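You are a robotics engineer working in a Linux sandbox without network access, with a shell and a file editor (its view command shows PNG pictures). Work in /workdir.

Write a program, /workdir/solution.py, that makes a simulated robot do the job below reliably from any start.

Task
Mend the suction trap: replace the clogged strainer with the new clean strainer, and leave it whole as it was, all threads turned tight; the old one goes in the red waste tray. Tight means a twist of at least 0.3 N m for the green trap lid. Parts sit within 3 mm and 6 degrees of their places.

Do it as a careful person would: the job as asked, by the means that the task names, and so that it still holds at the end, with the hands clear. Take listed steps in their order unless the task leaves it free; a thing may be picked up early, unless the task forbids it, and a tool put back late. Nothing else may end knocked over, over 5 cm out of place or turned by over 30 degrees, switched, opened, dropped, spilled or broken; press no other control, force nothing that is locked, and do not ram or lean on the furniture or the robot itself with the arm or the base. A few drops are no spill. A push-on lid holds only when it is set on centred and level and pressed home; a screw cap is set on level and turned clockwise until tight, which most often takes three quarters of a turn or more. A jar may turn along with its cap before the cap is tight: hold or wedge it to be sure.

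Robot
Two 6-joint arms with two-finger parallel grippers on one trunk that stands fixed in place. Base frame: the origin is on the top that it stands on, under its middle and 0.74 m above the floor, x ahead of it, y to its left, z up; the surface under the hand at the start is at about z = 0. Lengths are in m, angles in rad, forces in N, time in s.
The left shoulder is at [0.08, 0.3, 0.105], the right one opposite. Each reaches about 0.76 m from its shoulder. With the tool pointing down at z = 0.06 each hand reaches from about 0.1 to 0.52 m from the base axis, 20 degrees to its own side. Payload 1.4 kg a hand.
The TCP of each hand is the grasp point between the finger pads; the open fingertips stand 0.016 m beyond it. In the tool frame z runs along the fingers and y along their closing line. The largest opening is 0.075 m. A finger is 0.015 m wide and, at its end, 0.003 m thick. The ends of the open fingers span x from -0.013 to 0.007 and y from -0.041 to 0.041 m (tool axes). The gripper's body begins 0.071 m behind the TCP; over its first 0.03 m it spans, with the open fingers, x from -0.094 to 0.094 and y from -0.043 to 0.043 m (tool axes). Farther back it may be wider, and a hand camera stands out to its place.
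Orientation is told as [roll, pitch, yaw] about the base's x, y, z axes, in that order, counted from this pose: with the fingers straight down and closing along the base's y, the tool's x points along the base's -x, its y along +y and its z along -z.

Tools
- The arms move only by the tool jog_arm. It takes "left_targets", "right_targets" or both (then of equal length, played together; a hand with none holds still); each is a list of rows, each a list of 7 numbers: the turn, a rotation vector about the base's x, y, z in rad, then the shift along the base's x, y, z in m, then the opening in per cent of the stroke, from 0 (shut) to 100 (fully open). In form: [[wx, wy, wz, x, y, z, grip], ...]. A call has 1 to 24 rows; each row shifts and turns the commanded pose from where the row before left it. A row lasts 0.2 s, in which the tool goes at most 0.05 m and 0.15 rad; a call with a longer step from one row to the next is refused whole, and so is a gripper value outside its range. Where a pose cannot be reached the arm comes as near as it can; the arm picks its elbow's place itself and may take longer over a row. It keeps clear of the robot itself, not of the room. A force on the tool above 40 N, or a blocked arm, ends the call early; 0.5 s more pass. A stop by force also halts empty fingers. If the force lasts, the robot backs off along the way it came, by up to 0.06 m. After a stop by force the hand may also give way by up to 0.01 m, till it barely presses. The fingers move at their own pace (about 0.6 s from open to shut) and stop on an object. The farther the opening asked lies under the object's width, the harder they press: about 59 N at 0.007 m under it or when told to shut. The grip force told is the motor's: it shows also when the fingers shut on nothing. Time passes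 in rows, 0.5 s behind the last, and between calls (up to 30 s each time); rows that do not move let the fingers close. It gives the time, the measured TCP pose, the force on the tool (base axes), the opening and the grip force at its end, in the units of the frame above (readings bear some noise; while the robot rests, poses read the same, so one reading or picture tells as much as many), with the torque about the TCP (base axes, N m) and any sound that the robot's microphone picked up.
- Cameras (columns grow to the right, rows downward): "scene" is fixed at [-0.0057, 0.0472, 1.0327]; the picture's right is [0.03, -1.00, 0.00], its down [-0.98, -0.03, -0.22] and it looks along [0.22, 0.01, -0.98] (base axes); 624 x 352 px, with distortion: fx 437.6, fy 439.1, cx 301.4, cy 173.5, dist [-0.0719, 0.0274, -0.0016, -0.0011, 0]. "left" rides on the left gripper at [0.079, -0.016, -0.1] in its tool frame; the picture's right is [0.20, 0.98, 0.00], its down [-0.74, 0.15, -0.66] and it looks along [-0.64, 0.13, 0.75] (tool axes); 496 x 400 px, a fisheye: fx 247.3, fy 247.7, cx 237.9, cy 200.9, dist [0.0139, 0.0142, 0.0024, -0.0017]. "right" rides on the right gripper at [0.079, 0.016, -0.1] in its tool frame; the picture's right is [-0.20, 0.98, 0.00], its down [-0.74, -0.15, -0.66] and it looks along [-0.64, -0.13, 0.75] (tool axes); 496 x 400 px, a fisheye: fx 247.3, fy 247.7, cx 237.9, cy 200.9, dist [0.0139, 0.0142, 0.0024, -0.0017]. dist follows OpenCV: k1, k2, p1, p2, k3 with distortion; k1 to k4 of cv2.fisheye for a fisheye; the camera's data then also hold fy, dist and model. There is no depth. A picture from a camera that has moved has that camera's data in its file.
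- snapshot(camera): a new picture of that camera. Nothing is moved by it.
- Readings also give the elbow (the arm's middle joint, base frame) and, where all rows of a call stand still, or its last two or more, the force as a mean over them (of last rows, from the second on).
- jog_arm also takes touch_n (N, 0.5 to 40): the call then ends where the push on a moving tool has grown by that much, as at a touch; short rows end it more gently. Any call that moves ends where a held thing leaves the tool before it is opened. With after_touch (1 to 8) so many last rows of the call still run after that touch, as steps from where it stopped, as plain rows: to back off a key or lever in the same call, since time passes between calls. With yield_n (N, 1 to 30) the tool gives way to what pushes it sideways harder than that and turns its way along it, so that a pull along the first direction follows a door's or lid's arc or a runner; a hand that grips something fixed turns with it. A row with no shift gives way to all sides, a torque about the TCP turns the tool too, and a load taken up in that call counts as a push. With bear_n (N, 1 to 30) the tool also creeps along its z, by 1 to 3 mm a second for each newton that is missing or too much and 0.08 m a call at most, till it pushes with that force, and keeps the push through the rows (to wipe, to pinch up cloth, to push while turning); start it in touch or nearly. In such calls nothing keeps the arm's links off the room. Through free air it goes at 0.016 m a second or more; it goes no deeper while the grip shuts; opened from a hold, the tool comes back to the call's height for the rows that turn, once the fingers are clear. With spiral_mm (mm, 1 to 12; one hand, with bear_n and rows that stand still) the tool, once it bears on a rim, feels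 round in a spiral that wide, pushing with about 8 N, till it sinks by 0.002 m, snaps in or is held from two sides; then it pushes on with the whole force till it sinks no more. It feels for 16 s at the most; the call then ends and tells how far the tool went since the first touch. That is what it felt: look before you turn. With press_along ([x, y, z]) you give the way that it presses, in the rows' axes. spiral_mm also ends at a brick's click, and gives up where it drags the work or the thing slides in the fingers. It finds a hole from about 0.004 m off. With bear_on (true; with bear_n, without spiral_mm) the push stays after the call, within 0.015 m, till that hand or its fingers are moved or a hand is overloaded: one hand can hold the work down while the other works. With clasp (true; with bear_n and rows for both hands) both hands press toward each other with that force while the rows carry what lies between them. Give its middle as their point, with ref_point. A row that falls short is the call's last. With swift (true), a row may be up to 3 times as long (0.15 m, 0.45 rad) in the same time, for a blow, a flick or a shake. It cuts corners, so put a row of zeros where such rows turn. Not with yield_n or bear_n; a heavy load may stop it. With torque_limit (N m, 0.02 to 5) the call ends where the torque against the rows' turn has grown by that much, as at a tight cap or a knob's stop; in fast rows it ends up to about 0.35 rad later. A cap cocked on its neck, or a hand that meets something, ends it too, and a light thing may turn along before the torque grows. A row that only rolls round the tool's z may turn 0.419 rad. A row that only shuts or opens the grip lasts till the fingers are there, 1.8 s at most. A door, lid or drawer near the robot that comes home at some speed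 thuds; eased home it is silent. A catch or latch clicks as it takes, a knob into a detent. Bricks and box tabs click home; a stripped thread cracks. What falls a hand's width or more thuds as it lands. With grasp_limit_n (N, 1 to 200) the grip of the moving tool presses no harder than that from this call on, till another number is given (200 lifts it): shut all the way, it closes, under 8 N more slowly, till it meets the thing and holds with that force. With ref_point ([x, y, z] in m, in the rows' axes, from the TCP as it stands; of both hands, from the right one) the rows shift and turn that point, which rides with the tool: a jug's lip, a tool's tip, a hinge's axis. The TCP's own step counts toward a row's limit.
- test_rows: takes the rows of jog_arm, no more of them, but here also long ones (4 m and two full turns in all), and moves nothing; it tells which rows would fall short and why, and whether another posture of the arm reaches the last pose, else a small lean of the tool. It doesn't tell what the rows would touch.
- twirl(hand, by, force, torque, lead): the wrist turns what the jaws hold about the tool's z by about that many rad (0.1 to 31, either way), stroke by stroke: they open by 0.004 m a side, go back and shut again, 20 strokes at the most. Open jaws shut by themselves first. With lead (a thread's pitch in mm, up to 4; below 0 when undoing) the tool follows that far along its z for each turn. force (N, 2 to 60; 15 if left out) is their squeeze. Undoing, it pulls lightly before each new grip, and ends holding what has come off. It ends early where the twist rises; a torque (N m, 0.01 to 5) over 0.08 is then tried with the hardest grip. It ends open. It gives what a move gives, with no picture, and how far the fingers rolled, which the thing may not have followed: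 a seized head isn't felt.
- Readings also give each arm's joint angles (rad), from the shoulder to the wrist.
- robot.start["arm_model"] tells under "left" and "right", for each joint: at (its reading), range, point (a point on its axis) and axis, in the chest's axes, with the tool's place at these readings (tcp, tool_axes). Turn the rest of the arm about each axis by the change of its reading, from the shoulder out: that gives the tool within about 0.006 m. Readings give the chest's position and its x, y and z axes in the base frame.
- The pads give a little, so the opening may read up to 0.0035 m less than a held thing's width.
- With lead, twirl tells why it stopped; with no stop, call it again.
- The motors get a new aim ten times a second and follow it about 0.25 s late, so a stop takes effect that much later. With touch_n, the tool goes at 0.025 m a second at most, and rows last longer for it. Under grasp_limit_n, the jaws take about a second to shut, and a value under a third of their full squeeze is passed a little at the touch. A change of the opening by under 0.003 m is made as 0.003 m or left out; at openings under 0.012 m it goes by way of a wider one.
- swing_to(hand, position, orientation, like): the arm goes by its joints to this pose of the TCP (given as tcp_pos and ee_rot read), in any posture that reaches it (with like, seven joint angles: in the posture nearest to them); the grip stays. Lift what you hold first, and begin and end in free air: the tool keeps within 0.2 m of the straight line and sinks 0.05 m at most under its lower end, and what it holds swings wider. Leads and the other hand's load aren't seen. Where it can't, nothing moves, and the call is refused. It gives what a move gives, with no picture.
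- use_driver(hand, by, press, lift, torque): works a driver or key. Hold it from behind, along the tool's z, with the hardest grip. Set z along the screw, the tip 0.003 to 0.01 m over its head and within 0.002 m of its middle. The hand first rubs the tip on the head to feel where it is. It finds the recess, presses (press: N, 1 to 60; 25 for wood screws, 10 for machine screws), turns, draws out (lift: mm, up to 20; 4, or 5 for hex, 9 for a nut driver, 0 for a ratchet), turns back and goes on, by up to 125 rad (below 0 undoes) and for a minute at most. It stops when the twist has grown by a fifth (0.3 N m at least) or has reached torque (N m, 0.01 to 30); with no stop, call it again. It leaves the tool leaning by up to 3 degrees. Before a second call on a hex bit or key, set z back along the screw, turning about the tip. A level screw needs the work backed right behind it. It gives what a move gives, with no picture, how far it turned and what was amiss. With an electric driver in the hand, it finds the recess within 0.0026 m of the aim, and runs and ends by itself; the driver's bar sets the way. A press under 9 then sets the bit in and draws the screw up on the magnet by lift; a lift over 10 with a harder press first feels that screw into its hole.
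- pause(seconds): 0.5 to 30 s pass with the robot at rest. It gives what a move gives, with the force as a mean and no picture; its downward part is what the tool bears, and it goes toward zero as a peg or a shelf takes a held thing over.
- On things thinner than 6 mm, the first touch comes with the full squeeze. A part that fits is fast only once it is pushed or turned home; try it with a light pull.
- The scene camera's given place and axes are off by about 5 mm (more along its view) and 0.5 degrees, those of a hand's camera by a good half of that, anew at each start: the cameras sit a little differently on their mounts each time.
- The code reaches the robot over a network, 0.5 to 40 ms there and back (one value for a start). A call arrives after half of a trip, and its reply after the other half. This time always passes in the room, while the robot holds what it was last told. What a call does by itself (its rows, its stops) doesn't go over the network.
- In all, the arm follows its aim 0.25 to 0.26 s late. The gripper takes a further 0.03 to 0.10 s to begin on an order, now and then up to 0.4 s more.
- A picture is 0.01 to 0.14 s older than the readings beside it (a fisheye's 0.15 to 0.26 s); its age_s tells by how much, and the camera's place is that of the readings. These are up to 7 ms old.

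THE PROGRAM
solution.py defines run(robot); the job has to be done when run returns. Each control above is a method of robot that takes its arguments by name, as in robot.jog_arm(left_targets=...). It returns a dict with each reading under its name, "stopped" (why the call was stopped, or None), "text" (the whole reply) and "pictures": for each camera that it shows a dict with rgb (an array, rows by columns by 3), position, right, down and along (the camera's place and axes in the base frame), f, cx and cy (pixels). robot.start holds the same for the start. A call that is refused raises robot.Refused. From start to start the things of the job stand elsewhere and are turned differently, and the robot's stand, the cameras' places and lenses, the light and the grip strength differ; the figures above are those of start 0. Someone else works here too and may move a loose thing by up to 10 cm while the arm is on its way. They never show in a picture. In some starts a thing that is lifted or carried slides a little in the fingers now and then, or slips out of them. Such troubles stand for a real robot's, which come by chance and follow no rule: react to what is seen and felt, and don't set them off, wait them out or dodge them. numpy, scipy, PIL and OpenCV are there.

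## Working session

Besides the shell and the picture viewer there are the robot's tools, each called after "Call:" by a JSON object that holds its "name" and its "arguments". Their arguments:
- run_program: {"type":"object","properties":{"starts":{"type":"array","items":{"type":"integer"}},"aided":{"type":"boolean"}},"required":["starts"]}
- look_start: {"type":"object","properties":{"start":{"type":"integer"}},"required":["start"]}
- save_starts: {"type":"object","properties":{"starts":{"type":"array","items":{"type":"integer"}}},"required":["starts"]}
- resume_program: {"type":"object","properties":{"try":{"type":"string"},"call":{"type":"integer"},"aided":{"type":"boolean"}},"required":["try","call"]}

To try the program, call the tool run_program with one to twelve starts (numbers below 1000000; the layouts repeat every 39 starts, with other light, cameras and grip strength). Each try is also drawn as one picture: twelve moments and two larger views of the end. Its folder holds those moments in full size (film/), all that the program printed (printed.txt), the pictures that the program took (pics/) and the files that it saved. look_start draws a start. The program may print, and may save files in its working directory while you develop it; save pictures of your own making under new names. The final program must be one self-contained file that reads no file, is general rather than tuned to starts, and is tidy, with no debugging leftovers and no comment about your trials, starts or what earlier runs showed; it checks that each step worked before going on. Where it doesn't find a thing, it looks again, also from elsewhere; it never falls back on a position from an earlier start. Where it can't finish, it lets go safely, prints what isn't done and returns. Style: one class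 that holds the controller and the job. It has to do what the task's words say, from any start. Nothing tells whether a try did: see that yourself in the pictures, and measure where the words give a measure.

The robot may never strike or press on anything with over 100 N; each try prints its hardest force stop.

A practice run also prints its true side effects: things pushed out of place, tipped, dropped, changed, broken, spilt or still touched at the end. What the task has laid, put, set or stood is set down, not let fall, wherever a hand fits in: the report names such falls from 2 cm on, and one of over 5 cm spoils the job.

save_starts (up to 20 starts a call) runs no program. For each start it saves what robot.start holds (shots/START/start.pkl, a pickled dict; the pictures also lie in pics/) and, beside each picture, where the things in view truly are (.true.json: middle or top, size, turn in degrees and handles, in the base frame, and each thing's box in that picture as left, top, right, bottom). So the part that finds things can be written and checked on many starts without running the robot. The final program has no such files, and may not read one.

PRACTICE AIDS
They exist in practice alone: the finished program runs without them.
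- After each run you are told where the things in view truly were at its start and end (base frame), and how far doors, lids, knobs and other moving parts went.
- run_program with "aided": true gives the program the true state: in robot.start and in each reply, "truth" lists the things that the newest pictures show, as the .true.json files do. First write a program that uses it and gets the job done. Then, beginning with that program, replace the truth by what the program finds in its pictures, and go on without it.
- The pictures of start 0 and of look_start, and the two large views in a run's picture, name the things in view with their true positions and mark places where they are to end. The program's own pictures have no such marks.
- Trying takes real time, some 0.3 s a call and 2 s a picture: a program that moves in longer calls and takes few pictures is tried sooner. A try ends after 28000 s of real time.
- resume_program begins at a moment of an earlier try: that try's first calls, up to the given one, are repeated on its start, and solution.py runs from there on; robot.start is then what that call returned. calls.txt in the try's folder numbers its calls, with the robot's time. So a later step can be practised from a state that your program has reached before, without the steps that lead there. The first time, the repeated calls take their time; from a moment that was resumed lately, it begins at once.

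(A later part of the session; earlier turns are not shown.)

```bash
cd /workdir && sed -n 341,700p src/f_control.py
```

```text
    # ------------------------------------------------------------ seeing

    def pose_of(self, name):
        if self.holder(name):
            return self.tool(self.holder(name)) @ self.holder(name).hold
        if name in self.fitted:
            return self.standing[TRAP] @ self.fitted[name] if TRAP in self.standing else None
        return self.standing.get(name)

    def forget(self, name):
        self.fitted.pop(name, None)
        self.standing.pop(name, None)

    def note(self, name, pose):
        """Record where a part is: in the trap, where it has little play, or by itself."""
        self.forget(name)
        inside = inverse(self.standing[TRAP]) @ pose if TRAP in self.standing else np.eye(4)
        off_centre = np.hypot(*inside[:2, 3])
        if off_centre < 0.035 and lowest(name, inside) > 0.028:
            if tilt_of(inside) < 0.12 and inside[2, 3] < THINGS[name].mouths[-1] - 0.004:
                inside[:2, 3] *= min(1, 0.0018 / (off_centre + 1e-9))
            self.fitted[name] = inside
        else:
            self.standing[name] = pose

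    def surroundings(self, view, without=()):
        """All that may hide a thing in a picture, as shapes with their poses in the camera."""
        back, scene = inverse(view.pose), []
        for arm in [view.arm] if view.arm else self.arms:
            scene.append((gripper_shape(arm.width), back @ self.tool(arm)))
            if not view.arm:
                places = forward(arm.geometry, arm.joints + arm.errors[:6])[1]
                links = [*places[:4], carry(self.tool(arm), (-0.04, 0, -0.1)), self.camera(arm)[:3, 3]]
                scene.append(([rod(start, end, 0.035) for start, end in zip(links, links[1:])], back))
        for name in THINGS:
            pose = self.pose_of(name)
            if pose is not None and name not in without:
                scene.append((THINGS[name].shape, back @ pose))
        return scene

    def look(self, arm=None):
        """A new picture from an arm's camera or, without an arm, from the scene camera."""
        camera = arm.side if arm else 'scene'
        picture = self.robot.snapshot(camera=camera)['pictures'][camera]
        view = make_view(picture, self.camera(arm) if arm else camera_pose(picture), self.table_colours.get(camera))
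        view.arm = arm
        self.table_colours.setdefault(camera, view.table)
        if arm and arm.mounted < 4 and not arm.load and arm.opening:
            self.check_mount(view)
        spots = np.dstack([CELLS, np.zeros(CELLS.shape[:2])])
        pixels = project(view, carry(inverse(view.pose), spots))
        bare = in_picture(view, pixels) & (sample(cv2.erode(cv2.blur(view.bare, (5, 5)), np.ones((3, 3))), pixels) > 0.7)
        if arm:
            bare &= np.linalg.norm(spots - view.pose[:3, 3], axis=2) < (0.45 if arm.calibrated else 0.25)
        self.seen_bare |= bare
        return view

    def check_mount(self, view):
        """Learn from the fingers in the picture how the camera sits on the hand."""
        arm = view.arm

        def predict(errors):
            return inverse(stepped(arm.mount, errors[6:12]))

        result = fit(view, gripper_shape(arm.width), predict(arm.errors), uncertainty(0.003, 0.005), (), (16, 10, 6, 5))
        if result.share > 0.7:
            self.calibrate(arm, predict, result.pose, result.doubt + uncertainty(0.0004, 0.002))
            arm.mounted += 1
            view.pose = self.camera(arm)

    def blur_of(self, view):
        """How far a camera may be from where it is thought to be: a shift and a turn."""
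        if not view.arm:
            return 0.008, 0.012
        return (0.0025, 0.012) if view.arm.calibrated else (0.008, 0.05)

    def measure(self, view, name, pose, shift, turn, reaches=(14, 8, 4, 3), shape=None, without=()):
        """Fit a thing near a pose in the base frame that is known to within a shift and a turn."""
        back = inverse(view.pose)
        result = examine(view, shape or THINGS[name].shape, back @ pose, uncertainty(shift, turn, back[:3, :3]),
                         self.surroundings(view, (name, *without)), reaches)
        if result:
            result.place = view.pose @ result.pose
        return result

    def see_trap(self, view):
        """Measure the trap, wherever in the picture it stands, and calibrate the arm on it."""
        shift, turn = self.blur_of(view)
        shape, result = THINGS[TRAP].shape, None
        lid = self.screwed_on > 1
        if lid:
            shape = shape + moved(THINGS[LID].shape, self.fitted[LID])
        doubt = (0.008, 0.008, 2 * shift), (2 * turn, 2 * turn, 0.08)
        if TRAP in self.standing:
            without = tuple(self.fitted) if lid else ()
            for half in (0,) if view.arm and view.arm.calibrated else (0, np.pi):
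                guess = self.standing[TRAP] @ frame(turn=(0, 0, half))
                other = self.measure(view, TRAP, guess, *doubt, (24, 14, 8, 4, 3), shape, without)
                if other and (not result or other.share > result.share):
                    result = other
        if not result or result.share < 0.65:
            if not lid:
                shape = shape + [solid for name, pose in self.fitted.items() for solid in moved(THINGS[name].shape, pose)]
            hidden = covered(view, self.surroundings(view, (TRAP, *self.fitted)))
            for guess in trap_guesses(view, hidden):
                other = self.measure(view, TRAP, guess, *doubt, (20, 12, 6, 4, 3), shape, tuple(self.fitted))
                if other and other.region.bare > 0.35 and other.share > (result.share + 0.02 if result else 0.5):
                    result = other
        if not result or result.region.sight < (0.15 if view.arm and view.arm.calibrated else 0.45):
            return False
        known = self.standing.get(TRAP)
        seen = upright(result.place[:3, 3] * [1, 1, 0], yaw_of(result.place))
        if view.arm:
            self.calibrate_on_trap(view, result, seen, known)
        elif known is None or self.differs(known, seen, 0.02, 0.15):
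            self.standing[TRAP] = seen
        return True

    @staticmethod
    def differs(pose, other, shift, turn=np.inf):
        step = gap(pose, other)
        return np.linalg.norm(step[:3]) > shift or np.linalg.norm(step[3:]) > turn

    def calibrate_on_trap(self, view, result, seen, known):
        arm = view.arm

        def trap(errors):
            return upright((*errors[12:14], 0), errors[14])

        shift, turn = self.blur_of(view)
        if known is None or self.differs(known, seen, 2 * shift + 0.015 * (not arm.calibrated), 3 * turn):
            self.forget_trap(arm, seen, 0.05, 0.3)
        elif self.differs(known, trap(arm.errors), 1e-6, 1e-6):
            self.forget_trap(arm, known, 0.007, 0.04)
        arm.doubt += np.diag([0.0007] * 6 + [0] * 6 + [0.0003, 0.0003, 0.002]) ** 2
        self.calibrate(arm, lambda errors: inverse(self.camera(arm, errors)) @ trap(errors), result.pose,
                       result.doubt + uncertainty(0.0004, 0.002))
        arm.calibrated = True
        self.standing[TRAP], view.pose = trap(arm.errors), self.camera(arm)

    @staticmethod
    def forget_trap(arm, pose, shift, turn):
        arm.errors[12:] = *pose[:2, 3], yaw_of(pose)
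        arm.doubt[12:], arm.doubt[:, 12:] = 0, 0
        arm.doubt[12:, 12:] = np.diag([shift, shift, turn]) ** 2

    def see(self, view, name):
        """Measure a thing where it should be, else wherever it is in the picture."""
        if name == TRAP:
            return self.see_trap(view)
        known = self.standing.get(name)
        results = [] if known is None else [self.see_near(view, name, known)]
        if not any(result and result.share > 0.7 for result in results):
            results += [self.see_near(view, name, pose) for pose in self.guesses(view, name)
                        if known is None or not self.differs(known, pose, 0.15)]
        best = max(filter(None, results), key=lambda result: result.score, default=None)
        if not best:
            return False
        rest = self.rest_near(name, best.place)
        if rest is None:
            self.note(name, best.place)
        elif view.arm:
            self.calibrate_on_table(view, best, rest)
            self.standing[name] = frame((view.pose @ best.pose)[:3, 3], rest[:3, :3])
        elif known is None or self.differs(known, rest, 0.028):
            self.standing[name] = rest
        return True

    def rest_near(self, name, pose):
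        """The nearest pose in which a thing rests on the table or in the tray; None where it is propped up."""
        floor = 0.004 * (name != TRAY and self.in_tray(name, pose))
        if name not in self.astray:
            return upright((*pose[:2, 3], floor), yaw_of(pose))
        tilt = min((0, *THINGS[name].rests), key=lambda rest: abs(rest - tilt_of(pose)))
        axis = np.r_[np.sin(tilt) * unit(pose[:2, 2]), np.cos(tilt)]
        rest = stepped(pose, np.r_[0, 0, 0, arc(pose[:3, 2], axis)])
        rest = raised(rest, floor - (lowest(name, rest) if tilt else rest[2, 3]))
        return None if self.differs(pose, rest, 0.011, 0.1) else rest

    def guesses(self, view, name):
        """Poses that a thing may have, by the patches of its colour. A part gone astray may lie any way."""
        poses, rests = [], [(0, yaw) for yaw in ((0, 0.52, 1.05) if name == TRAY else (0,))]
        if name in self.astray:
            rests += [(tilt, yaw) for tilt in (0.45, *THINGS[name].rests)
                      for yaw in np.arange(8 if tilt < 3 else 1) * np.pi / 4]
        for pixel in patches(view, name, covered(view, self.surroundings(view, (name,)))):
            for floor in self.floors(view, name, pixel):
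                for pose in (raised(resting(name, *rest), floor) for rest in rests):
                    poses.append(frame(on_level(view, pixel, middle_of(name, pose)[2]) * [1, 1, 0]) @ pose)
        return poses

    def floors(self, view, name, pixel):
        """The heights of what a thing that shows at a pixel may rest on."""
        heights = [0.0]
        if name in self.astray and TRAP in self.standing:
            for height, radius in ((0.018, 0.09), (THINGS[TRAP].height, 0.05)):
                spot = on_level(view, pixel, height + THINGS[name].middle)
                if np.hypot(*(spot - self.standing[TRAP][:3, 3])[:2]) < radius:
                    heights.append(height)
        return heights

    def see_near(self, view, name, pose):
        """Fit a thing near a pose, with some table around it, but not where its twin is known to be."""
        shift, turn = self.blur_of(view)
        astray = name in self.astray
        turns = (0.15, 0.15, 0.3) if astray else (turn, turn, 0.3 if name == TRAY else 0.001)
        result = self.measure(view, name, pose, (0.012, 0.012, shift + 0.005 * astray), turns, (20, 12, 6, 4, 3))
        if not result or result.region.sight < 0.25 or result.region.bare < 0.2 or (astray and result.share < 0.58):
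            return None
        twins = [self.pose_of(other) for other in (OLD, CLEAN) if other != name and name in (OLD, CLEAN)]
        return result if all(twin is None or self.differs(twin, result.place, 0.04) for twin in twins) else None

    def in_tray(self, name, pose):
        if TRAY not in self.standing or lowest(name, pose) > 0.015:
            return False
        return np.abs(carry(inverse(self.standing[TRAY]), middle_of(name, pose))[:2]).max() < 0.03

    def calibrate_on_table(self, view, result, rest):
        """Learn the arm's errors from the height and tilt at which a thing that rests on the table is seen."""
        arm = view.arm
        tilt = 0.01 if tilt_of(rest) < 0.1 else 0.04
        arm.doubt += np.diag([0.0007] * 6 + [0] * 9) ** 2
        self.calibrate(arm, lambda errors: inverse(self.camera(arm, errors)) @ rest, result.pose,
                       result.doubt + uncertainty((1, 1, 0.001), (tilt, tilt, 1), view.pose[:3, :3].T))
        view.pose = self.camera(arm)

    def see_fitted(self, view, name):
        """Measure how a part sits in the trap. A lid that is screwed on cannot be off centre."""
        play = 0.0003 if name == LID and self.screwed_on > 1 else 0.003
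        result = self.measure(view, name, self.pose_of(name), (play, play, 0.004), (0.04, 0.04, 0.001), (10, 6, 4, 3))
        if result:
            self.note(name, result.place)
        return bool(result)

    def see_astray(self, view, name):
        """Look for a lost part: in the trap, where it may have fallen back, and around it."""
        if TRAP in self.standing and self.see_trap(view):
            part = THINGS[name]
            results = [self.measure(view, name, raised(self.standing[TRAP], height), (0.002, 0.002, 0.003),
                                    (0.04, 0.04, 0.001), (10, 6, 4, 3))
                       for height in np.arange(part.seat + 0.001, part.mouths[0] + 0.005, 0.007)]
            best = max(filter(None, results), key=lambda result: result.score, default=None)
            if best and best.share > 0.7 and best.region.sight > 0.15:
                self.note(name, best.place)
                return True
        return self.see(view, name)

    def check(self, view, name):
        """Measure a thing that has to be in the picture; if it isn't, its place counts as unknown."""
        if name in self.fitted:
            self.check(view, TRAP)
        if not (self.see_fitted(view, name) if name in self.fitted else self.see(view, name)):
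            self.lose(name)
            raise RuntimeError(f'the {name} is not where it should be')

    def lose(self, name):
        if name in PARTS:
            self.astray[name] = middle_of(name, self.pose_of(name)) * [1, 1, 0]
        self.forget(name)

    def see_load(self, view):
        """Measure how the held part sits in the fingers."""
        arm = view.arm
        tool = inverse(view.pose) @ self.tool(arm)
        shape = moved(THINGS[arm.load].shape, arm.hold)
        doubt = uncertainty((0.004, 0.0007, 0.004), (0.015, 0.12, 0.015), tool[:3, :3])
        others, best = self.surroundings(view, (arm.load,)), None
        for slide, swing in ((0, 0), (0.008, 0), (0, 0.25), (0, -0.25), (0.008, 0.25), (0.008, -0.25), (0, 0.5), (0, -0.5)):
            result = examine(view, shape, tool @ frame((0, 0, slide), (0, swing, 0)), doubt, others, (16, 10, 6, 4, 3))
            if result and (not best or result.share > best.share + 0.03):
                best = result
            if best and best.share > 0.75:
                break
        if best:
            arm.hold = inverse(tool) @ best.pose @ arm.hold
        return bool(best)

    def check_spot(self, view, spot, radius):
        """Make sure that a spot of table is still bare."""
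        near = np.linalg.norm(CELLS - spot[:2], axis=2) < radius
        pixels = project(view, carry(inverse(view.pose), np.c_[CELLS[near], np.zeros(near.sum())]))
        shown = in_picture(view, pixels) & (sample(covered(view, self.surroundings(view)).astype(np.float32), pixels) < 0.1)
        if np.sum(shown & (sample(view.bare, pixels) < 0.2)) > 0.2 * near.sum():
            self.seen_bare[near] = False
            raise RuntimeError('something lies on the chosen spot')

    def find(self, name):
        """Look for a thing from above, and then with either hand from all around."""
        if self.see(self.look(), name):
            return
        for arm in self.arms:
            for heading in (-0.5, 0.2, 0.9, 1.5, -0.9, 0.5):
                if self.withdraw(arm, (heading,)) and (self.see(self.look(arm), name) or self.see(self.look(), name)):
                    return
            self.withdraw(arm)
        raise RuntimeError(f'the {name} is not to be seen')

    def find_astray(self, name):
        """Look for a lost part from near by: where it was lost, where its colour shows, and in widening rings."""
        lost = self.astray[name]

        def inspect(point):
            for arm in sorted(self.arms, key=lambda arm: np.linalg.norm(point - arm.geometry.points[0]) - 0.3 * arm.used):
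                if np.linalg.norm(point - arm.geometry.points[0]) < 0.7:
                    self.make_way(arm, point)
                    if self.hover_near(arm, point, 0.17):
                        return self.see_astray(self.look(arm), name)
            return False

        if inspect(lost):
            return
        for arm in self.arms:
            if arm.used:
                self.withdraw(arm, (-0.7, -0.3) if abs(lost[1]) > 0.35 else (0.9, 0.5))
        view = self.look()
        hidden = covered(view, self.surroundings(view, (name,)))
        points = [on_level(view, pixel, THINGS[name].middle) for pixel in patches(view, name, hidden)]
        points.sort(key=lambda point: np.linalg.norm(point - lost))
        points += [lost + upright((0, 0, 0), angle)[:3, 0] * radius
                   for radius in (0.14, 0.3) for angle in np.arange(0, 6.2, 0.17 / radius)]
        if not any(inspect(point) for point in points):
            raise RuntimeError(f'the {name} is not to be seen')
```

```bash
cd /workdir && cat src/g_job.py
```

```text
    # ------------------------------------------------------------ planning a move

    def target(self, name, kind):
        """Where a part's foot is to be set in the trap or in the tray."""
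        height = 0.004 if kind == TRAY else THINGS[name].seat + THREAD_ANGLE * THREAD_LEAD * (name == LID)
        return frame(self.standing[kind][:3, 3] * [1, 1, 0] + height * UP)

    def mouth(self, name, height):
        """Where a part's foot enters a close fit: over the trap's neck, or on what sticks out of it."""
        centre, guide = self.standing[TRAP][:3, 3], PARTS[PARTS.index(name) - 1]
        if height > THINGS[TRAP].height and guide in self.fitted:
            centre = 0.25 * centre + 0.75 * carry(self.pose_of(guide), THINGS[guide].height * UP)
        return frame((*centre[:2], height))

    def parking_spots(self, name, near, more_room=0.0):
        """Roomy spots of bare table for a part with their costs, the best first."""
        bare = self.seen_bare & (self.chart(self.arms[0], (name,), arms=False) < 0.001)
        room = CELL * cv2.distanceTransform(bare.astype(np.uint8), cv2.DIST_L2, 5) - THINGS[name].radius
        reach = np.min([np.linalg.norm(CELLS - arm.geometry.points[0, :2], axis=2) for arm in self.arms], 0)
        cost = np.linalg.norm(CELLS - near[:2], axis=2) + 5 * np.maximum(0.04 + more_room - room, 0)
        cost += 2 * np.maximum(0.2 - np.minimum(reach, np.linalg.norm(CELLS, axis=2)), 0)
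        cost[(room < 0.003) | (reach > 0.46) | (CELLS[..., 0] < 0.03)] = np.inf
        spots = []
        while len(spots) < 12 and np.isfinite(cost.min()):
            cell = np.unravel_index(cost.argmin(), cost.shape)
            spots.append((frame((*CELLS[cell], 0)), 4 * cost[cell]))
            cost[np.linalg.norm(CELLS - CELLS[cell], axis=2) < 0.05] = np.inf
        return spots

    def fresh_grips(self, name, toppled=False):
        """The ways to grip a part. After setbacks chance has a say, so that another way gets tried."""
        part = THINGS[name]
        if toppled:
            ways = [(width, side * aside, height, np.radians(lean), 0.5 * number)
                    for number, (width, aside, height, leans) in enumerate(part.pinches)
                    for lean in leans for side in ((1, -1) if aside else (1,))]
        else:
            ways = [(part.handle, 0, part.grip, lean, lean) for lean in LEANS]
        return [Record(arm=arm, width=width, hold=inverse(frame((0, aside, 0)) @ leaning(height, lean)),
                       cost=cost + number + self.chance.uniform(0, 0.3 * min(self.setbacks, 4)))
                for number, arm in enumerate(self.arms) for width, aside, height, lean, cost in ways]

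    def stances(self, name, kind, pose, grips, rest=np.eye(4), turns=TURNS):
        """The best stance at a place for each of some grips; the part is to have the pose 'rest' there."""
        sites = {arm.side: self.site(arm, name, kind, pose) for arm in {id(g.arm): g.arm for g in grips}.values()}
        return [self.stance(grip.arm, grip.hold @ inverse(rest), grip.width + SPARE, sites[grip.arm.side], turns)
                for grip in grips]

    @staticmethod
    def cheapest(grips, starts, ends, **details):
        return min((Record(cost=grip.cost + start.cost + end.cost, grip=grip, start=start, end=end, **details)
                    for grip, start, end in zip(grips, starts, ends)), key=lambda plan: plan.cost)

    def plan_move(self, name, kind):
        """Choose the arm and the grip that bring a part to a place, or else to a spot on its way there."""
        pose, holder = self.pose_of(name), self.holder(name)
        if holder:
            grips, starts = [Record(arm=holder, width=holder.grasp, hold=holder.hold, cost=0)], [Record(cost=0)]
        else:
            grips = self.fresh_grips(name, tilt_of(pose) > TOPPLED)
            starts = self.stances(name, TRAP if name in self.fitted else TABLE, pose, grips)
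        askew = tilt_of(inverse(holder.hold) @ frame(turn=TOOL_DOWN)) > 1 if holder else tilt_of(pose) > TOPPLED
        plans = [] if askew else self.upright_plans(name, kind, grips, starts)
        if min((plan.cost for plan in plans), default=np.inf) > 8:
            plans += self.righting_plans(name, grips, starts)
        best = min(plans, key=lambda plan: plan.cost, default=None)
        if not best or best.cost > 30:
            raise RuntimeError(f'there is no way to bring the {name} to the {kind}')
        return best

    def upright_plans(self, name, kind, grips, starts):
        """Plans that set a part down upright: at its place, or on a spot from which a new grip gets it there."""
        plans, near, fresh = [], self.pose_of(name)[:3, 3], self.fresh_grips(name)
        if kind != TABLE:
            goal = self.target(name, kind)
            plans.append(self.cheapest(grips, starts, self.stances(name, kind, goal, grips),
                                       kind=kind, goal=goal, rest=np.eye(4)))
            if plans[0].cost < 2:
                return plans
            near, ends = (near + goal[:3, 3]) / 2, self.stances(name, kind, goal, fresh)
        for spot, cost in self.parking_spots(name, near):
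            plans.append(self.cheapest(grips, starts, self.stances(name, TABLE, spot, grips),
                                       kind=TABLE, goal=spot, rest=np.eye(4)))
            if kind != TABLE:
                cost += self.cheapest(fresh, self.stances(name, TABLE, spot, fresh), ends).cost
            plans[-1].cost += cost
        return plans

    def righting_plans(self, name, grips, starts):
        """Plans that set a part down so that it settles upright, or else lay it crosswise for a better grip."""
        part, plans = THINGS[name], []
        usable = sorted((k for k, start in enumerate(starts) if start.cost < 20), key=lambda k: starts[k].cost)[:10]
        grips, starts = [grips[k] for k in usable], [starts[k] for k in usable]
        ends = [(tilt, TURNS, 2 * abs(tilt)) for tilt in np.linspace(-1, 1, 7) * part.rights_itself]
        ends += [(side * part.rests[0], CROSSWISE, 7) for side in (1, -1)]
        for spot, cost in self.parking_spots(name, self.pose_of(name)[:3, 3], 0.03)[:4 * bool(usable)]:
            for tilt, turns, trouble in ends:
                rest = resting(name, tilt)
                plans.append(self.cheapest(grips, starts, self.stances(name, TABLE, spot, grips, rest, turns),
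                                           kind=TABLE, goal=spot, rest=rest))
                plans[-1].cost += 0.5 * cost + trouble
        return plans

    # ------------------------------------------------------------ taking and leaving parts

    def grip_pose(self, name, yaw, hold):
        """The tool's pose for a grip with a yaw about the part's axis. A slight tilt is only a blur."""
        pose, handle = self.pose_of(name), THINGS[name].grip * UP
        if tilt_of(pose) < 0.12:
            pose = frame(carry(pose, handle) - handle)
        return axial(pose, yaw) @ inverse(hold)

    def hover(self, name):
        """How far over its grip the tool has to be for the fingertips to clear a part."""
        return THINGS[name].height - THINGS[name].grip + 0.038

    def close_in(self, name, grip, yaw):
        """Bring the open fingers to a grip, looking at the part from some way off and again from there."""
        arm, toppled = grip.arm, tilt_of(self.pose_of(name)) > TOPPLED
        hover = 0.1 if toppled else self.hover(name)
        self.make_way(arm, self.pose_of(name)[:3, 3])
        self.set_opening(arm, grip.width + SPARE)
        planned = self.grip_pose(name, yaw, grip.hold)
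        self.travel(arm, backed(planned, hover, toppled))
        self.check(self.look(arm), name)
        pose = self.grip_pose(name, yaw, grip.hold)
        if self.differs(planned, pose, 0.025, 0.2):
            raise RuntimeError(f'the {name} is elsewhere than planned')
        self.settle(arm, backed(pose, 0.05 if toppled else hover - 0.012, toppled), 0.002)
        if toppled:
            self.check(self.look(arm), name)
            pose = self.grip_pose(name, yaw, grip.hold)
            self.settle(arm, backed(pose, 0.04, toppled), 0.002)
        self.straight(arm, backed(pose, 0.002, toppled))
        self.centre_on(name, grip, yaw)

    def centre_on(self, name, grip, yaw):
        planned = self.grip_pose(name, yaw, grip.hold)
        self.check(self.look(grip.arm), name)
        if self.differs(planned, self.grip_pose(name, yaw, grip.hold), 0.01, 0.25):
            raise RuntimeError(f'the {name} is not between the fingers')
        self.settle(grip.arm, self.grip_pose(name, yaw, grip.hold))

    def squeeze(self, name, grip):
        grip.arm.grasp = grip.width
        self.set_opening(grip.arm, 0, grasp_limit_n=THINGS[name].squeeze)
        if not self.grips(grip.arm):
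            raise RuntimeError(f'the fingers have missed the {name}')

    @staticmethod
    def grips(arm):
        return abs(arm.width - arm.grasp + 0.001) < min(0.005, 0.6 * arm.grasp)

    def let_go(self, arm):
        self.relax(arm)
        self.set_opening(arm, arm.grasp + 0.022)

    def take(self, name, plan):
        """Grip a part, lift it clear, and see how it sits in the fingers."""
        grip, arm, in_trap = plan.grip, plan.grip.arm, name in self.fitted
        self.close_in(name, grip, plan.start.yaw)
        self.squeeze(name, grip)
        start, pose = self.tool(arm), self.pose_of(name)
        miss = inverse(start) @ self.grip_pose(name, plan.start.yaw, grip.hold)
        miss[1, 3] = 0
        if in_trap and name == LID:
            self.straight(arm, raised(start, 0.011), free=False)
            if self.tool(arm)[2, 3] < start[2, 3] + 0.005:
                self.straight(arm, start, free=False)
                self.screwed_on = 2.0
                raise RuntimeError('the lid is still on its thread')
        self.forget(name)
        self.astray.pop(name, None)
        arm.load, arm.hold = name, miss @ grip.hold
        lift = max(THINGS[name].entry - lowest(name, pose), 0) + 0.012 if in_trap else 0.03
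        self.straight(arm, raised(start, lift), free=False)
        self.check_load(self.look(arm))

    def check_load(self, view):
        if not self.grips(view.arm) or not self.see_load(view):
            raise RuntimeError(f'the {view.arm.load} is not seen in the fingers')

    def sink(self, arm, low, height):
        """Lower the load to a height over its place, and tell how far above that it has stayed."""
        self.straight(arm, raised(low, height), free=False)
        return carry(self.tool(arm), arm.hold[:3, 3])[2] - carry(low, arm.hold[:3, 3])[2] - height

    def insert(self, arm, yaw):
        """Lower the load into the trap, through one close fit after the other."""
        name = arm.load
        mouths, seat = THINGS[name].mouths, self.target(name, TRAP)[2, 3]
        for height in mouths:
            self.enter(arm, yaw, height, height - seat if height == mouths[-1] else 0.008)
        self.sink(arm, axial(self.target(name, TRAP), yaw) @ inverse(arm.hold), -0.002)

    def enter(self, arm, yaw, height, depth):
        """Sink into a close fit step by step; where the load catches, look again and try a little to one side."""
        depths = np.linspace(min(0.008, depth), depth, int(depth / 0.013) + 1)
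        for count in range(9):
            centred = axial(self.mouth(arm.load, height), yaw) @ inverse(arm.hold)
            aside = frame(upright((0, 0, 0), 2.4 * count)[:3, 0] * 0.001 * np.sqrt(count)) @ centred
            self.settle(arm, raised(aside, 0.0045), 0.0006)
            if all(self.sink(arm, aside if deep < 0.02 else centred, -deep) < 0.0045 for deep in depths):
                return
            self.straight(arm, raised(centred, 0.006), free=False)
            view = self.look(arm)
            self.check_load(view)
            self.check(view, TRAP)
        raise RuntimeError(f'the {arm.load} does not go in')

    def set_down(self, arm, low):
        """Lower the load until the table or the tray bears it."""
        self.straight(arm, raised(low, 0.006))
        for depth in np.arange(0.004, 0.025, 0.004):
            if self.sink(arm, low, -depth) > 0.003:
                break

    def leave(self, name, plan):
        """Carry the load to a place, set it down there, and look at it."""
        arm, kind, low = plan.grip.arm, plan.kind, plan.end.pose
        goal, rise = plan.goal, self.site(arm, name, kind, plan.goal).rise
        self.make_way(arm, goal[:3, 3])
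        self.travel(arm, raised(low, rise))
        for _ in range(3):
            view = self.look(arm)
            self.check_load(view)
            if kind == TABLE:
                self.check_spot(view, goal[:3, 3], THINGS[name].radius + 0.005)
            else:
                self.check(view, kind)
                goal = self.target(name, kind)
            low, before = axial(goal, plan.end.yaw) @ plan.rest @ inverse(arm.hold), low
            if self.differs(plan.end.pose, low, 0.025, 0.15):
                raise RuntimeError(f'the {name} needs another way to the {kind}')
            if not self.differs(before, low, 0.0015 if kind == TRAP else 0.006, 0.02 if kind == TRAP else 0.06):
                break
            self.settle(arm, raised(low, rise - 0.006), 0.0015)
        if kind == TRAP:
            self.insert(arm, plan.end.yaw)
        else:
            self.set_down(arm, low)
        pose = self.pose_of(name)
        self.let_go(arm)
        arm.load = None
        self.note(name, pose if tilt_of(plan.rest) else frame(pose[:3, 3]))
        self.rise(arm, 0.07 if tilt_of(plan.rest) else self.hover(name))
        if tilt_of(plan.rest):
            self.lose(name)
        else:
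            self.check(self.look(arm), name)

    def is_at(self, name, kind):
        if kind == TRAP:
            pose = self.fitted.get(name)
            return pose is not None and pose[2, 3] < self.target(name, TRAP)[2, 3] + 0.005 and tilt_of(pose) < 0.07
        return name in self.standing and self.in_tray(name, self.standing[name])

    def move(self, name, kind):
        """Bring a part to the trap, the tray or a free spot on the table, or at least nearer to it."""
        if not self.holder(name):
            self.take(name, self.plan_move(name, kind))
        self.leave(name, self.plan_move(name, kind))

    # ------------------------------------------------------------ the thread

    def plan_stroke(self):
        """The arm, the lean and the range of yaws for the longest turn of the lid in one grip."""
        part, best = THINGS[LID], None
        points = hand_points(part.handle + SPARE)
        points = points[points[:, 2] < -0.02]
        foot = self.standing[TRAP][:3, 3] + part.seat * UP
        for number, arm in enumerate(self.arms):
            heights = self.site(arm, LID, TRAP, frame(foot)).heights
            yaws = np.arctan2(*(foot - arm.geometry.points[0])[1::-1]) + np.radians(np.arange(-90, 91, 10))
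            for lean in LEANS[:5]:
                fine = []
                for yaw in yaws:
                    low = upright(foot, yaw) @ leaning(part.grip, lean)
                    joints = [self.solve(arm, raised(low, height), 0.07) for height in (-0.004, 0.016)]
                    fine.append(all(j is not None and self.clearance(arm, j, heights, points) > 0.015 for j in joints))
                for first, after in np.flatnonzero(np.diff(np.r_[0, fine, 0])).reshape(-1, 2):
                    score = min(yaws[after - 1] - yaws[first], 2.6) - 3 * lean - number
                    if not best or score > best.score:
                        best = Record(score=score, arm=arm, width=part.handle, hold=inverse(leaning(part.grip, lean)),
                                      low=yaws[first], high=yaws[after - 1])
        if not best or best.high - best.low < 0.5:
            raise RuntimeError('there is no room to turn the lid')
        return best

    def helix(self, start, first, last, press=0.0):
        """Tool poses that turn the gripped lid along its thread, counter-clockwise for positive angles."""
        centre = self.standing[TRAP][:3, 3]
        return [raised(swung(start, centre, angle * UP), angle * THREAD_LEAD - press)
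                for angle in np.linspace(first, last, int(abs(last - first) / 0.05) + 2)[1:]]

    def grip_lid(self, stroke, yaw):
        """Grip the lid's knob at the yaw where a stroke begins."""
        arm, middle = stroke.arm, (stroke.low + stroke.high) / 2
        if self.differs(self.tool(arm), self.grip_pose(LID, 0, stroke.hold), 0.012):
            grips = [grip for grip in self.fresh_grips(LID) if grip.arm is arm]
            plan = self.cheapest(grips, *[self.stances(LID, TRAP, self.pose_of(LID), grips)] * 2)
            self.close_in(LID, plan.grip, plan.start.yaw)
        now = middle + wrapped(yaw_of(self.tool(arm) @ frame(turn=TOOL_DOWN)) - middle)
        now = np.clip(now, stroke.low, stroke.high)
        self.straight(arm, raised(self.grip_pose(LID, now, stroke.hold), 0.007))
        self.follow(arm, [raised(self.grip_pose(LID, angle, stroke.hold), 0.007)
                          for angle in np.linspace(now, yaw, int(abs(yaw - now) / 0.05) + 2)], 1.0)
        self.centre_on(LID, stroke, yaw)
        self.squeeze(LID, stroke)
        return self.tool(arm)

    def end_stroke(self, arm, start, angle):
        """Let go of the lid and count how far it has been turned."""
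        self.screwed_on -= angle + wrapped(yaw_of(self.tool(arm) @ inverse(start)) - angle)
        height = THINGS[LID].seat + THREAD_LEAD * np.clip(THREAD_ANGLE - self.screwed_on, 0, THREAD_ANGLE)
        self.fitted[LID] = frame(height * UP)
        self.let_go(arm)

    def unscrew(self):
        """Turn the lid counter-clockwise to the end of its thread and a little beyond."""
        stroke = self.plan_stroke()
        arm = stroke.arm
        while self.screwed_on > -0.5:
            angle = min(stroke.high - stroke.low, self.screwed_on + 0.6)
            start = self.grip_lid(stroke, (stroke.low + stroke.high - angle) / 2)
            self.follow(arm, self.helix(start, 0, angle), 0.7, free=False)
            self.end_stroke(arm, start, angle)
        self.screwed_on = 0.0
        self.rise(arm, self.hover(LID))

    def screw_on(self):
        """Turn the lid clockwise, a little at a time, until it resists with the wanted twist."""
        stroke, twists = self.plan_stroke(), []
        arm = stroke.arm

        def enough():
            return np.mean([0, *twists][-2:]) > TIGHT or len(twists) > 17

        while not enough():
            if self.screwed_on > 2 * THREAD_ANGLE:
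                return self.reseat_lid()
            start, angle = self.grip_lid(stroke, stroke.high), 0.0
            while angle < stroke.high - stroke.low - 0.1 and not enough():
                step = 0.04 if twists else 0.15
                self.follow(arm, self.helix(start, -angle, -angle - step, 0.004 + 0.003 * self.setbacks), free=False)
                angle += step
                twists = twists + [arm.twist] if arm.twist > 0.27 else []
            self.end_stroke(arm, start, -angle)
        self.rise(arm, self.hover(LID))
        self.check(self.look(arm), LID)
        if self.fitted[LID][2, 3] > THINGS[LID].seat + 0.003 or tilt_of(self.fitted[LID]) > 0.07:
            return self.reseat_lid()
        if max(twists) < 0.8 * TIGHT:
            raise RuntimeError('the lid turns on without coming tight')
        self.tight = True

    def reseat_lid(self):
        """Take off a lid that has not found its thread, and set it on anew."""
        self.screwed_on = min(self.screwed_on, THREAD_ANGLE)
        self.unscrew()
        self.move(LID, TRAP)

    # ------------------------------------------------------------ the job

    def survey(self):
        """Find the trap, the clean strainer and the tray, and calibrate the working arm on the trap."""
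        for arm in (None, *self.arms):
            view = self.look(arm)
            for name in (TRAP, CLEAN, TRAY):
                if name not in self.standing:
                    self.see(view, name)
        if TRAP not in self.standing:
            self.find(TRAP)
        arm = self.plan_stroke().arm
        self.withdraw(arm)
        self.look()
        for turn in (0, -0.8, 0.8):
            if self.hover_near(arm, self.standing[TRAP][:3, 3], 0.18, (turn,)):
                view = self.look(arm)
                if self.see_trap(view):
                    self.see(view, CLEAN)
                    self.see(view, TRAY)

    def review(self):
        """Notice from above what has been moved, and look for what is missing."""
        view = self.look()
        for name in (TRAY, *PARTS):
            if name in self.standing and name not in self.astray:
                self.see(view, name)
        for name in THINGS:
            if self.pose_of(name) is None:
                self.find_astray(name) if name in self.astray else self.find(name)

    def still_to_do(self):
        return [(name, kind) for name, kind in zip(PARTS, (TRAY, TRAP, TRAP, TRAP)) if not self.is_at(name, kind)]

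    def advance(self):
        """Do the next step that the state of the things calls for."""
        self.review()
        if not self.still_to_do():
            return self.screw_on()
        name, kind = self.still_to_do()[0]
        if name in self.fitted or kind == TRAP:
            for cover in PARTS[max(PARTS.index(name), 1) + 1:]:
                if cover in self.fitted:
                    name, kind = cover, TABLE
        for arm in self.arms:
            if arm.load not in (None, name):
                name, kind = arm.load, TABLE
        if name == LID and self.screwed_on:
            return self.unscrew()
        self.move(name, kind)

    def recover(self):
        """After a setback: notice a lost load, open the fingers unless they carry something, and rise."""
        for arm in self.arms:
            if arm.load and not self.grips(arm):
                self.lose(arm.load)
                arm.load = None
            if not arm.load and not arm.opening:
                self.set_opening(arm, arm.width + 0.022)
            height = self.tool(arm)[2, 3]
            if arm.used and height < 0.16:
                self.rise(arm, 0.17 - height)

    def attempt(self, step, *arguments):
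        try:
            step(*arguments)
        except (RuntimeError, self.robot.Refused) as setback:
            print(f'Setback: {setback}.')
            return False
        return True

    def unload(self, arm):
        """Put the load down on whatever lies under it."""
        pose = self.tool(arm)
        for depth in np.arange(0.008, lowest(arm.load, self.pose_of(arm.load)) + 0.02, 0.008):
            if self.sink(arm, pose, -depth) > 0.006:
                break
        self.lose(arm.load)
        self.let_go(arm)
        arm.load = None

    def finish(self):
        """Empty the hands, take them away, and tell what is left undone."""
        for arm in self.arms:
            if arm.load and not self.attempt(self.move, arm.load, TABLE) and arm.load:
                self.attempt(self.unload, arm)
            self.attempt(self.recover)
            if arm.used:
                self.attempt(self.withdraw, arm)
        for name, kind in self.still_to_do():
            print(f'Not done: the {name} is not in its place in the {kind}.')
        print('The trap is mended.' if self.tight else 'Not done: the lid is not turned tight on the mended trap.')

    def mend(self):
        if not self.attempt(self.survey):
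            self.attempt(self.recover)
        for _ in range(50):
            if self.attempt(self.advance):
                self.setbacks = 0
            else:
                self.setbacks += 1
                self.attempt(self.recover)
            if self.tight or self.setbacks > 7:
                break
        self.finish()


def run(robot):
    TrapMender(robot).mend()
```

```bash
cd /workdir && cat devwrap.py ed.py lg.sh res.py replay.py t31.py
```

```text
# ---- practice-only instrumentation
import pickle as _pk, time as _tm, traceback as _tb, copy as _cp
_LOG=[]; _ST=Record(truth={},clock=0,calls=0,depth=0,m=None,pics=0,reply=None)
_TN={TRAP:'suction trap',TRAY:'red waste tray',LID:'green trap lid',BAFFLE:'blue baffle',OLD:'clogged strainer',CLEAN:'clean strainer'}
def _v(x,k=1000,n=1): return '['+' '.join(f'{k*a:.{n}f}' for a in np.ravel(x))+']'
def _log(*a): _LOG.append(f'{_ST.calls:4d} {_ST.clock:6.1f} '+' '*_ST.depth+' '.join(str(x) for x in a))
class _Spy:
    def __init__(s,r): s._r=r; s.start=r.start; s.Refused=r.Refused
    def __getattr__(s,n):
        def f(**k):
            _ST.calls+=1
            try: o=getattr(s._r,n)(**k)
            except s.Refused as e: _log('REFUSED',n,str(e)[:200]); raise
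            if n=='snapshot':
                _ST.truth={t['name']:t for t in o.get('truth',[]) if 'centre' in t}; _ST.pics+=1; _log('PIC',k['camera'])
            else:
                _ST.clock=o.get('clock',_ST.clock); _ST.reply=o
                ex=[l for l in o['text'].split('\n') if l and not l.startswith(('left_','right_','chest','clock')) and 'joints allow' not in l and not l.startswith('stop')]
                ex=[e for e in ex if not e.startswith('stops so far')]
                if ex or o['stopped']: _log('TEXT',o['stopped'],[e[:160] for e in ex if not e.startswith('stopped in')])
            return o
        return f
def _true(name):
    t=_ST.truth.get(_TN[name])
    return None if t is None else np.array(t['centre'])
def _cmp(m,name):
    p=m.pose_of(name); t=_true(name)
    if p is None: return '-'
    c=carry(p,THINGS[name].height/2*UP); out='at '+_v(p[:3,3],1000,0)+f' tilt {np.degrees(tilt_of(p)):.1f}'
    if t is not None:
        out+=' err '+_v(c-t)+f" ttilt {_ST.truth[_TN[name]]['tilt']}"
        if name!=TRAP and _true(TRAP) is not None and TRAP in m.standing: out+=' rel '+_v(c-t-(m.standing[TRAP][:3,3]+.049*UP-_true(TRAP)))
        if name==TRAP: out+=f" yaw {np.degrees(yaw_of(p)):.1f}/{_ST.truth[_TN[name]]['yaw']}"
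    return out
def _force(arm):
    o=_ST.reply; return 'F'+_v(o[arm.side+'_wrist_force'],1,0)+' M'+_v(o[arm.side+'_moment'],1,2) if o else ''
def _wrap(name,after=None,before=None):
    if not hasattr(TrapMender,name): return
    f=getattr(TrapMender,name)
    def g(m,*a,**k):
        _ST.m=m
        if before: _log(name,before(m,*a,**k)); _ST.depth+=1
        try: r=f(m,*a,**k)
        except RuntimeError as e:
            if before: _log('!!',name,e)
            raise
        finally:
            if before: _ST.depth-=1
        t=after(m,r,*a,**k) if after else None
        if t is not None: _log(name,t)
        return r
    setattr(TrapMender,name,g)
_names=lambda m,*a,**k:' '.join(x if isinstance(x,str) else getattr(x,'side','') for x in a if isinstance(x,(str,Record)))
for _n in('survey','unscrew','screw_on','move','take','leave','find','find_astray','insert','enter','unload','recover','withdraw','set_upright'): _wrap(_n,before=_names)
_ex=examine
def examine(*a,**k):
    r=_ex(*a,**k); _ST.fits.append('x' if r is None else f'{r.share:.2f}/{r.region.match:.2f}/{r.region.sight:.2f}'); return r
_ST.fits=[]
def _fits():
    s=sorted(set(_ST.fits),key=lambda x:x.replace('x','0'))[-2:]+([f'({len(_ST.fits)})'] if len(_ST.fits)>1 else []); _ST.fits=[]; return ' '.join(s)
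_wrap('see_trap',lambda m,r,v,*a,**k:f'{r} {_fits()} '+_cmp(m,TRAP))
_wrap('see',lambda m,r,v,n:None if n==TRAP else f'{n} {r} {_fits()} '+_cmp(m,n))
_wrap('see_astray',lambda m,r,v,n:f'{n} {r} {_fits()} '+_cmp(m,n))
_wrap('see_load',lambda m,r,v:f'{r} {_fits()} '+_cmp(m,v.arm.load)+' grip '+_v(carry(v.arm.hold,THINGS[v.arm.load].grip*UP))+' axis '+_v(v.arm.hold[:2,2],57.3))
_wrap('settle',lambda m,r,arm,goal,*a:_v(gap(m.tool(arm),goal)))
_wrap('travel',lambda m,r,arm,goal:arm.side+' to '+_v(goal[:3,3],1000,0)+' miss '+_v(gap(m.tool(arm),goal))+' room '+_v(getattr(_ST,'room',0)))
_wrap('sink',lambda m,r,arm,low,h:f'{1000*h:.0f} above {1000*r:.1f} xy '+_v((carry(m.tool(arm),arm.hold[:3,3])-carry(low,arm.hold[:3,3]))[:2])+' '+_force(arm))
_wrap('squeeze',lambda m,r,n,g:f'{g.arm.width} '+_force(g.arm)+' '+str(_ST.reply[g.arm.side+'_grasp_force']))
_wrap('plan_move',lambda m,r,*a:f'{r.grip.arm.side} w {r.grip.width} lean {np.degrees(np.arctan2(-r.grip.hold[0,2],-r.grip.hold[2,2])):.0f} rest {np.degrees(tilt_of(r.rest)):.0f} cost {r.cost:.2f} {r.kind} '+_v(r.goal[:3,3],1000,0))
_wrap('see_fitted',lambda m,r,v,n:f'{n} {r} {_fits()} '+_cmp(m,n)+' in '+_v(m.fitted.get(n,np.eye(4))[:3,3]))
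_wrap('plan_stroke',lambda m,r,*a:f'{r.arm.side} lean {np.degrees(np.arctan2(-r.hold[0,2],-r.hold[2,2])):.0f} {r.low:.2f} {r.high:.2f}')
_fo=TrapMender.follow
def _follow(m,arm,poses,pace=0.5,free=True):
    _fo(m,arm,poses,pace,free)
    import sys
    if sys._getframe(1).f_code.co_name not in('straight','grip_lid'): _log('follow',f'yaw {yaw_of(m.tool(arm)@frame(turn=TOOL_DOWN)):.3f}',_v(gap(m.tool(arm),poses[-1])),_force(arm))
TrapMender.follow=_follow
_cl=TrapMender.play
def _play(m,arm,path,pace=1.0,free=True):
    import sys
    b=sys._getframe(1).f_locals.get('best')
    if b is not None and hasattr(b,'room'): _ST.room=[b.room[0],b.room.min(),b.room[-1]]
    return _cl(m,arm,path,pace,free)
TrapMender.play=_play
_lk=TrapMender.look
def _look(m,arm=None):
    import os; os.makedirs('st',exist_ok=True)
    _pk.dump({k:v for k,v in vars(m).items() if k not in('robot','survey')}|{'seen_bare':np.packbits(m.seen_bare)},open(f'st/{_ST.calls+1}.pkl','wb'))
    return _lk(m,arm)
TrapMender.look=_look
_run=run
def run(robot):
    t=_tm.process_time()
    try: _run(_Spy(robot))
    except BaseException: e=_tb.format_exc(); _log(e); print(e[-300:])
    if _ST.m:
        for a in _ST.m.arms: _log(a.side,'errors',_v(a.errors),'lag',_v(a.lag.T))
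    print('calls',_ST.calls,'pics',_ST.pics,'clock',_ST.clock,'cpu %.0f'%(_tm.process_time()-t))
    open('log.txt','w').write('\n'.join(_LOG)+'\n')
import sys
def sub(f,a,b,n=1):
    p='/workdir/src/'+[x for x in __import__('os').listdir('/workdir/src') if x.startswith(f+'_')][0]; s=open(p).read()
    assert s.count(a)>=1 and (n==0 or s.count(a)==n),(f,s.count(a),a[:80]); open(p,'w').write(s.replace(a,b))
def method(f,name,new):
    """replace a whole method/function"""
    import re,os
    p='/workdir/src/'+[x for x in os.listdir('/workdir/src') if x.startswith(f+'_')][0]; s=open(p).read()
    m=re.search(r'^( *)(@staticmethod\n *)?def '+name+r'\(',s,re.M); assert m,name; ind=len(m.group(1))
    lines=s[m.start():].split('\n'); k=2 if m.group(2) else 1
    while k<len(lines) and (not lines[k].strip() or len(lines[k])-len(lines[k].lstrip())>ind): k+=1
    while not lines[k-1].strip(): k-=1
    rest=lines[k:]
    if not new.strip():
        while rest and not rest[0].strip(): rest=rest[1:]
        open(p,'w').write(s[:m.start()]+'\n'.join(rest)); return
    open(p,'w').write(s[:m.start()]+new.strip('\n')+'\n'+'\n'.join(rest))
#!/bin/bash
# lg.sh run from to [pattern-to-drop]
grep -v "PIC\|^  File\|^    \S\|^     *[~^]${4:+\|$4}" /workdir/runs/$1*/log.txt | awk -v a=${2:-0} -v b=${3:-9999} '$1>=a && $1<=b' | cut -c1-${W:-175}
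# res.py RUN PICCALL 'code using m'  -> dev solution that resumes at call PICCALL-1
import sys,glob,base64,subprocess,textwrap
d=glob.glob(f'/workdir/runs/{sys.argv[1]}*')[0]; b=base64.b64encode(open(f'{d}/st/{sys.argv[2]}.pkl','rb').read()).decode()
open('/workdir/extra.py','w').write(f'''
def run(robot):
    import pickle,base64
    m=TrapMender.__new__(TrapMender); m.__dict__.update(pickle.loads(base64.b64decode("{b}"))); m.robot=robot
    m.seen_bare=np.unpackbits(m.seen_bare)[:CELLS[...,0].size].reshape(CELLS.shape[:2]).astype(bool)
    _ST.calls={int(sys.argv[2])-1}; _ST.m=m
'''+textwrap.indent(sys.argv[3],'    ')+'\n')
subprocess.run(['/workdir/mk.sh','dev','extra.py']); print('resume',d.split('/')[-1],int(sys.argv[2])-1)
from dev import *
for f in sorted(glob.glob('/workdir/src/[f-z]_*.py')): pass
exec(''.join(open(f).read() for f in sorted(glob.glob('/workdir/src/[f-z]_*.py'))))
import os
class Fake:
    Refused=KeyError
    def snapshot(s,camera): return {'pictures':{camera:s.pic}}
def picfile(run,call):
    d=f'/workdir/runs/{run}'; calls=sorted(int(os.path.basename(x)[:-4]) for x in glob.glob(d+'/st/*.pkl'))
    pics=sorted(glob.glob(d+'/pics/*.png'),key=lambda x:int(os.path.basename(x).split('_')[0]))
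    return pics[len(pics)-len(calls):][calls.index(call)]
def restore(run,call):
    d=f'/workdir/runs/{run}'; m=TrapMender.__new__(TrapMender); m.__dict__.update(pickle.load(open(f'{d}/st/{call}.pkl','rb')))
    m.seen_bare=np.unpackbits(m.seen_bare)[:CELLS[...,0].size].reshape(CELLS.shape[:2]).astype(bool)
    f=picfile(run,call); cam=f.split('_')[-1][:-4]; pic=json.load(open(f[:-4]+'.json')); pic['rgb']=cv2.imread(f)[...,::-1].copy()
    m.robot=Fake(); m.robot.pic=pic
    arm={'left':m.arms[0],'right':m.arms[1],'scene':None}[cam]
    return m,m.look(arm)
FITS=[]; _fit=fit
def fit(*a,**k):
    r=_fit(*a,**k); FITS.append(r); return r
def shot(v,fits=None,pad=15):
    fits=fits or [max(FITS,key=lambda f:f.share)]; FITS.clear()
    im=cut(draw(v,fits),v,fits[0],pad).copy() if fits[0].edges is not None else draw(v,[]); cv2.putText(im,' '.join('%.2f'%f.share for f in fits),(5,25),0,.8,(0,255,255),2); return im
import dev; dev.fit=fit
from replay import *
import time
m,v=restore('021_start3',273)
for a in m.arms: a.grasp=0; a.used=True
m.astray={LID:np.array([.35,.6,0])}
t=time.time(); print(m.see_astray(v,LID),m.pose_of(LID).round(3),time.time()-t)
def show(p): print(p.grip.arm.side,p.grip.width,'lean %.0f'%np.degrees(np.arctan2(-p.grip.hold[0,2],-p.grip.hold[2,2])),'rest %.0f'%np.degrees(tilt_of(p.rest)),'cost %.2f'%p.cost,'%.2f %.2f'%(p.start.cost,p.end.cost),p.goal[:3,3],p.kind)
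t=time.time(); show(m.plan_move(LID,TRAP)); print(time.time()-t)
for name in (LID,BAFFLE,CLEAN):
  for tilt in THINGS[name].rests:
    for xy in ((.3,.6),(.22,.4)):
      out=[]
      for yaw in np.arange(8 if tilt<3 else 1)*np.pi/4:
        m.forget(name); m.standing[name]=frame((*xy,0))@resting(name,tilt,yaw+np.arctan2(xy[1]-.3,xy[0]-.06))
        try: p=m.plan_move(name,TRAP); out.append('%d/%.0f/%.0f/%.1f'%(p.grip.width*1000,np.degrees(np.arctan2(-p.grip.hold[0,2],-p.grip.hold[2,2])),np.degrees(tilt_of(p.rest)),p.cost))
        except RuntimeError: out.append('--')
      print(name,tilt,xy,*out)
  m.forget(name)
```

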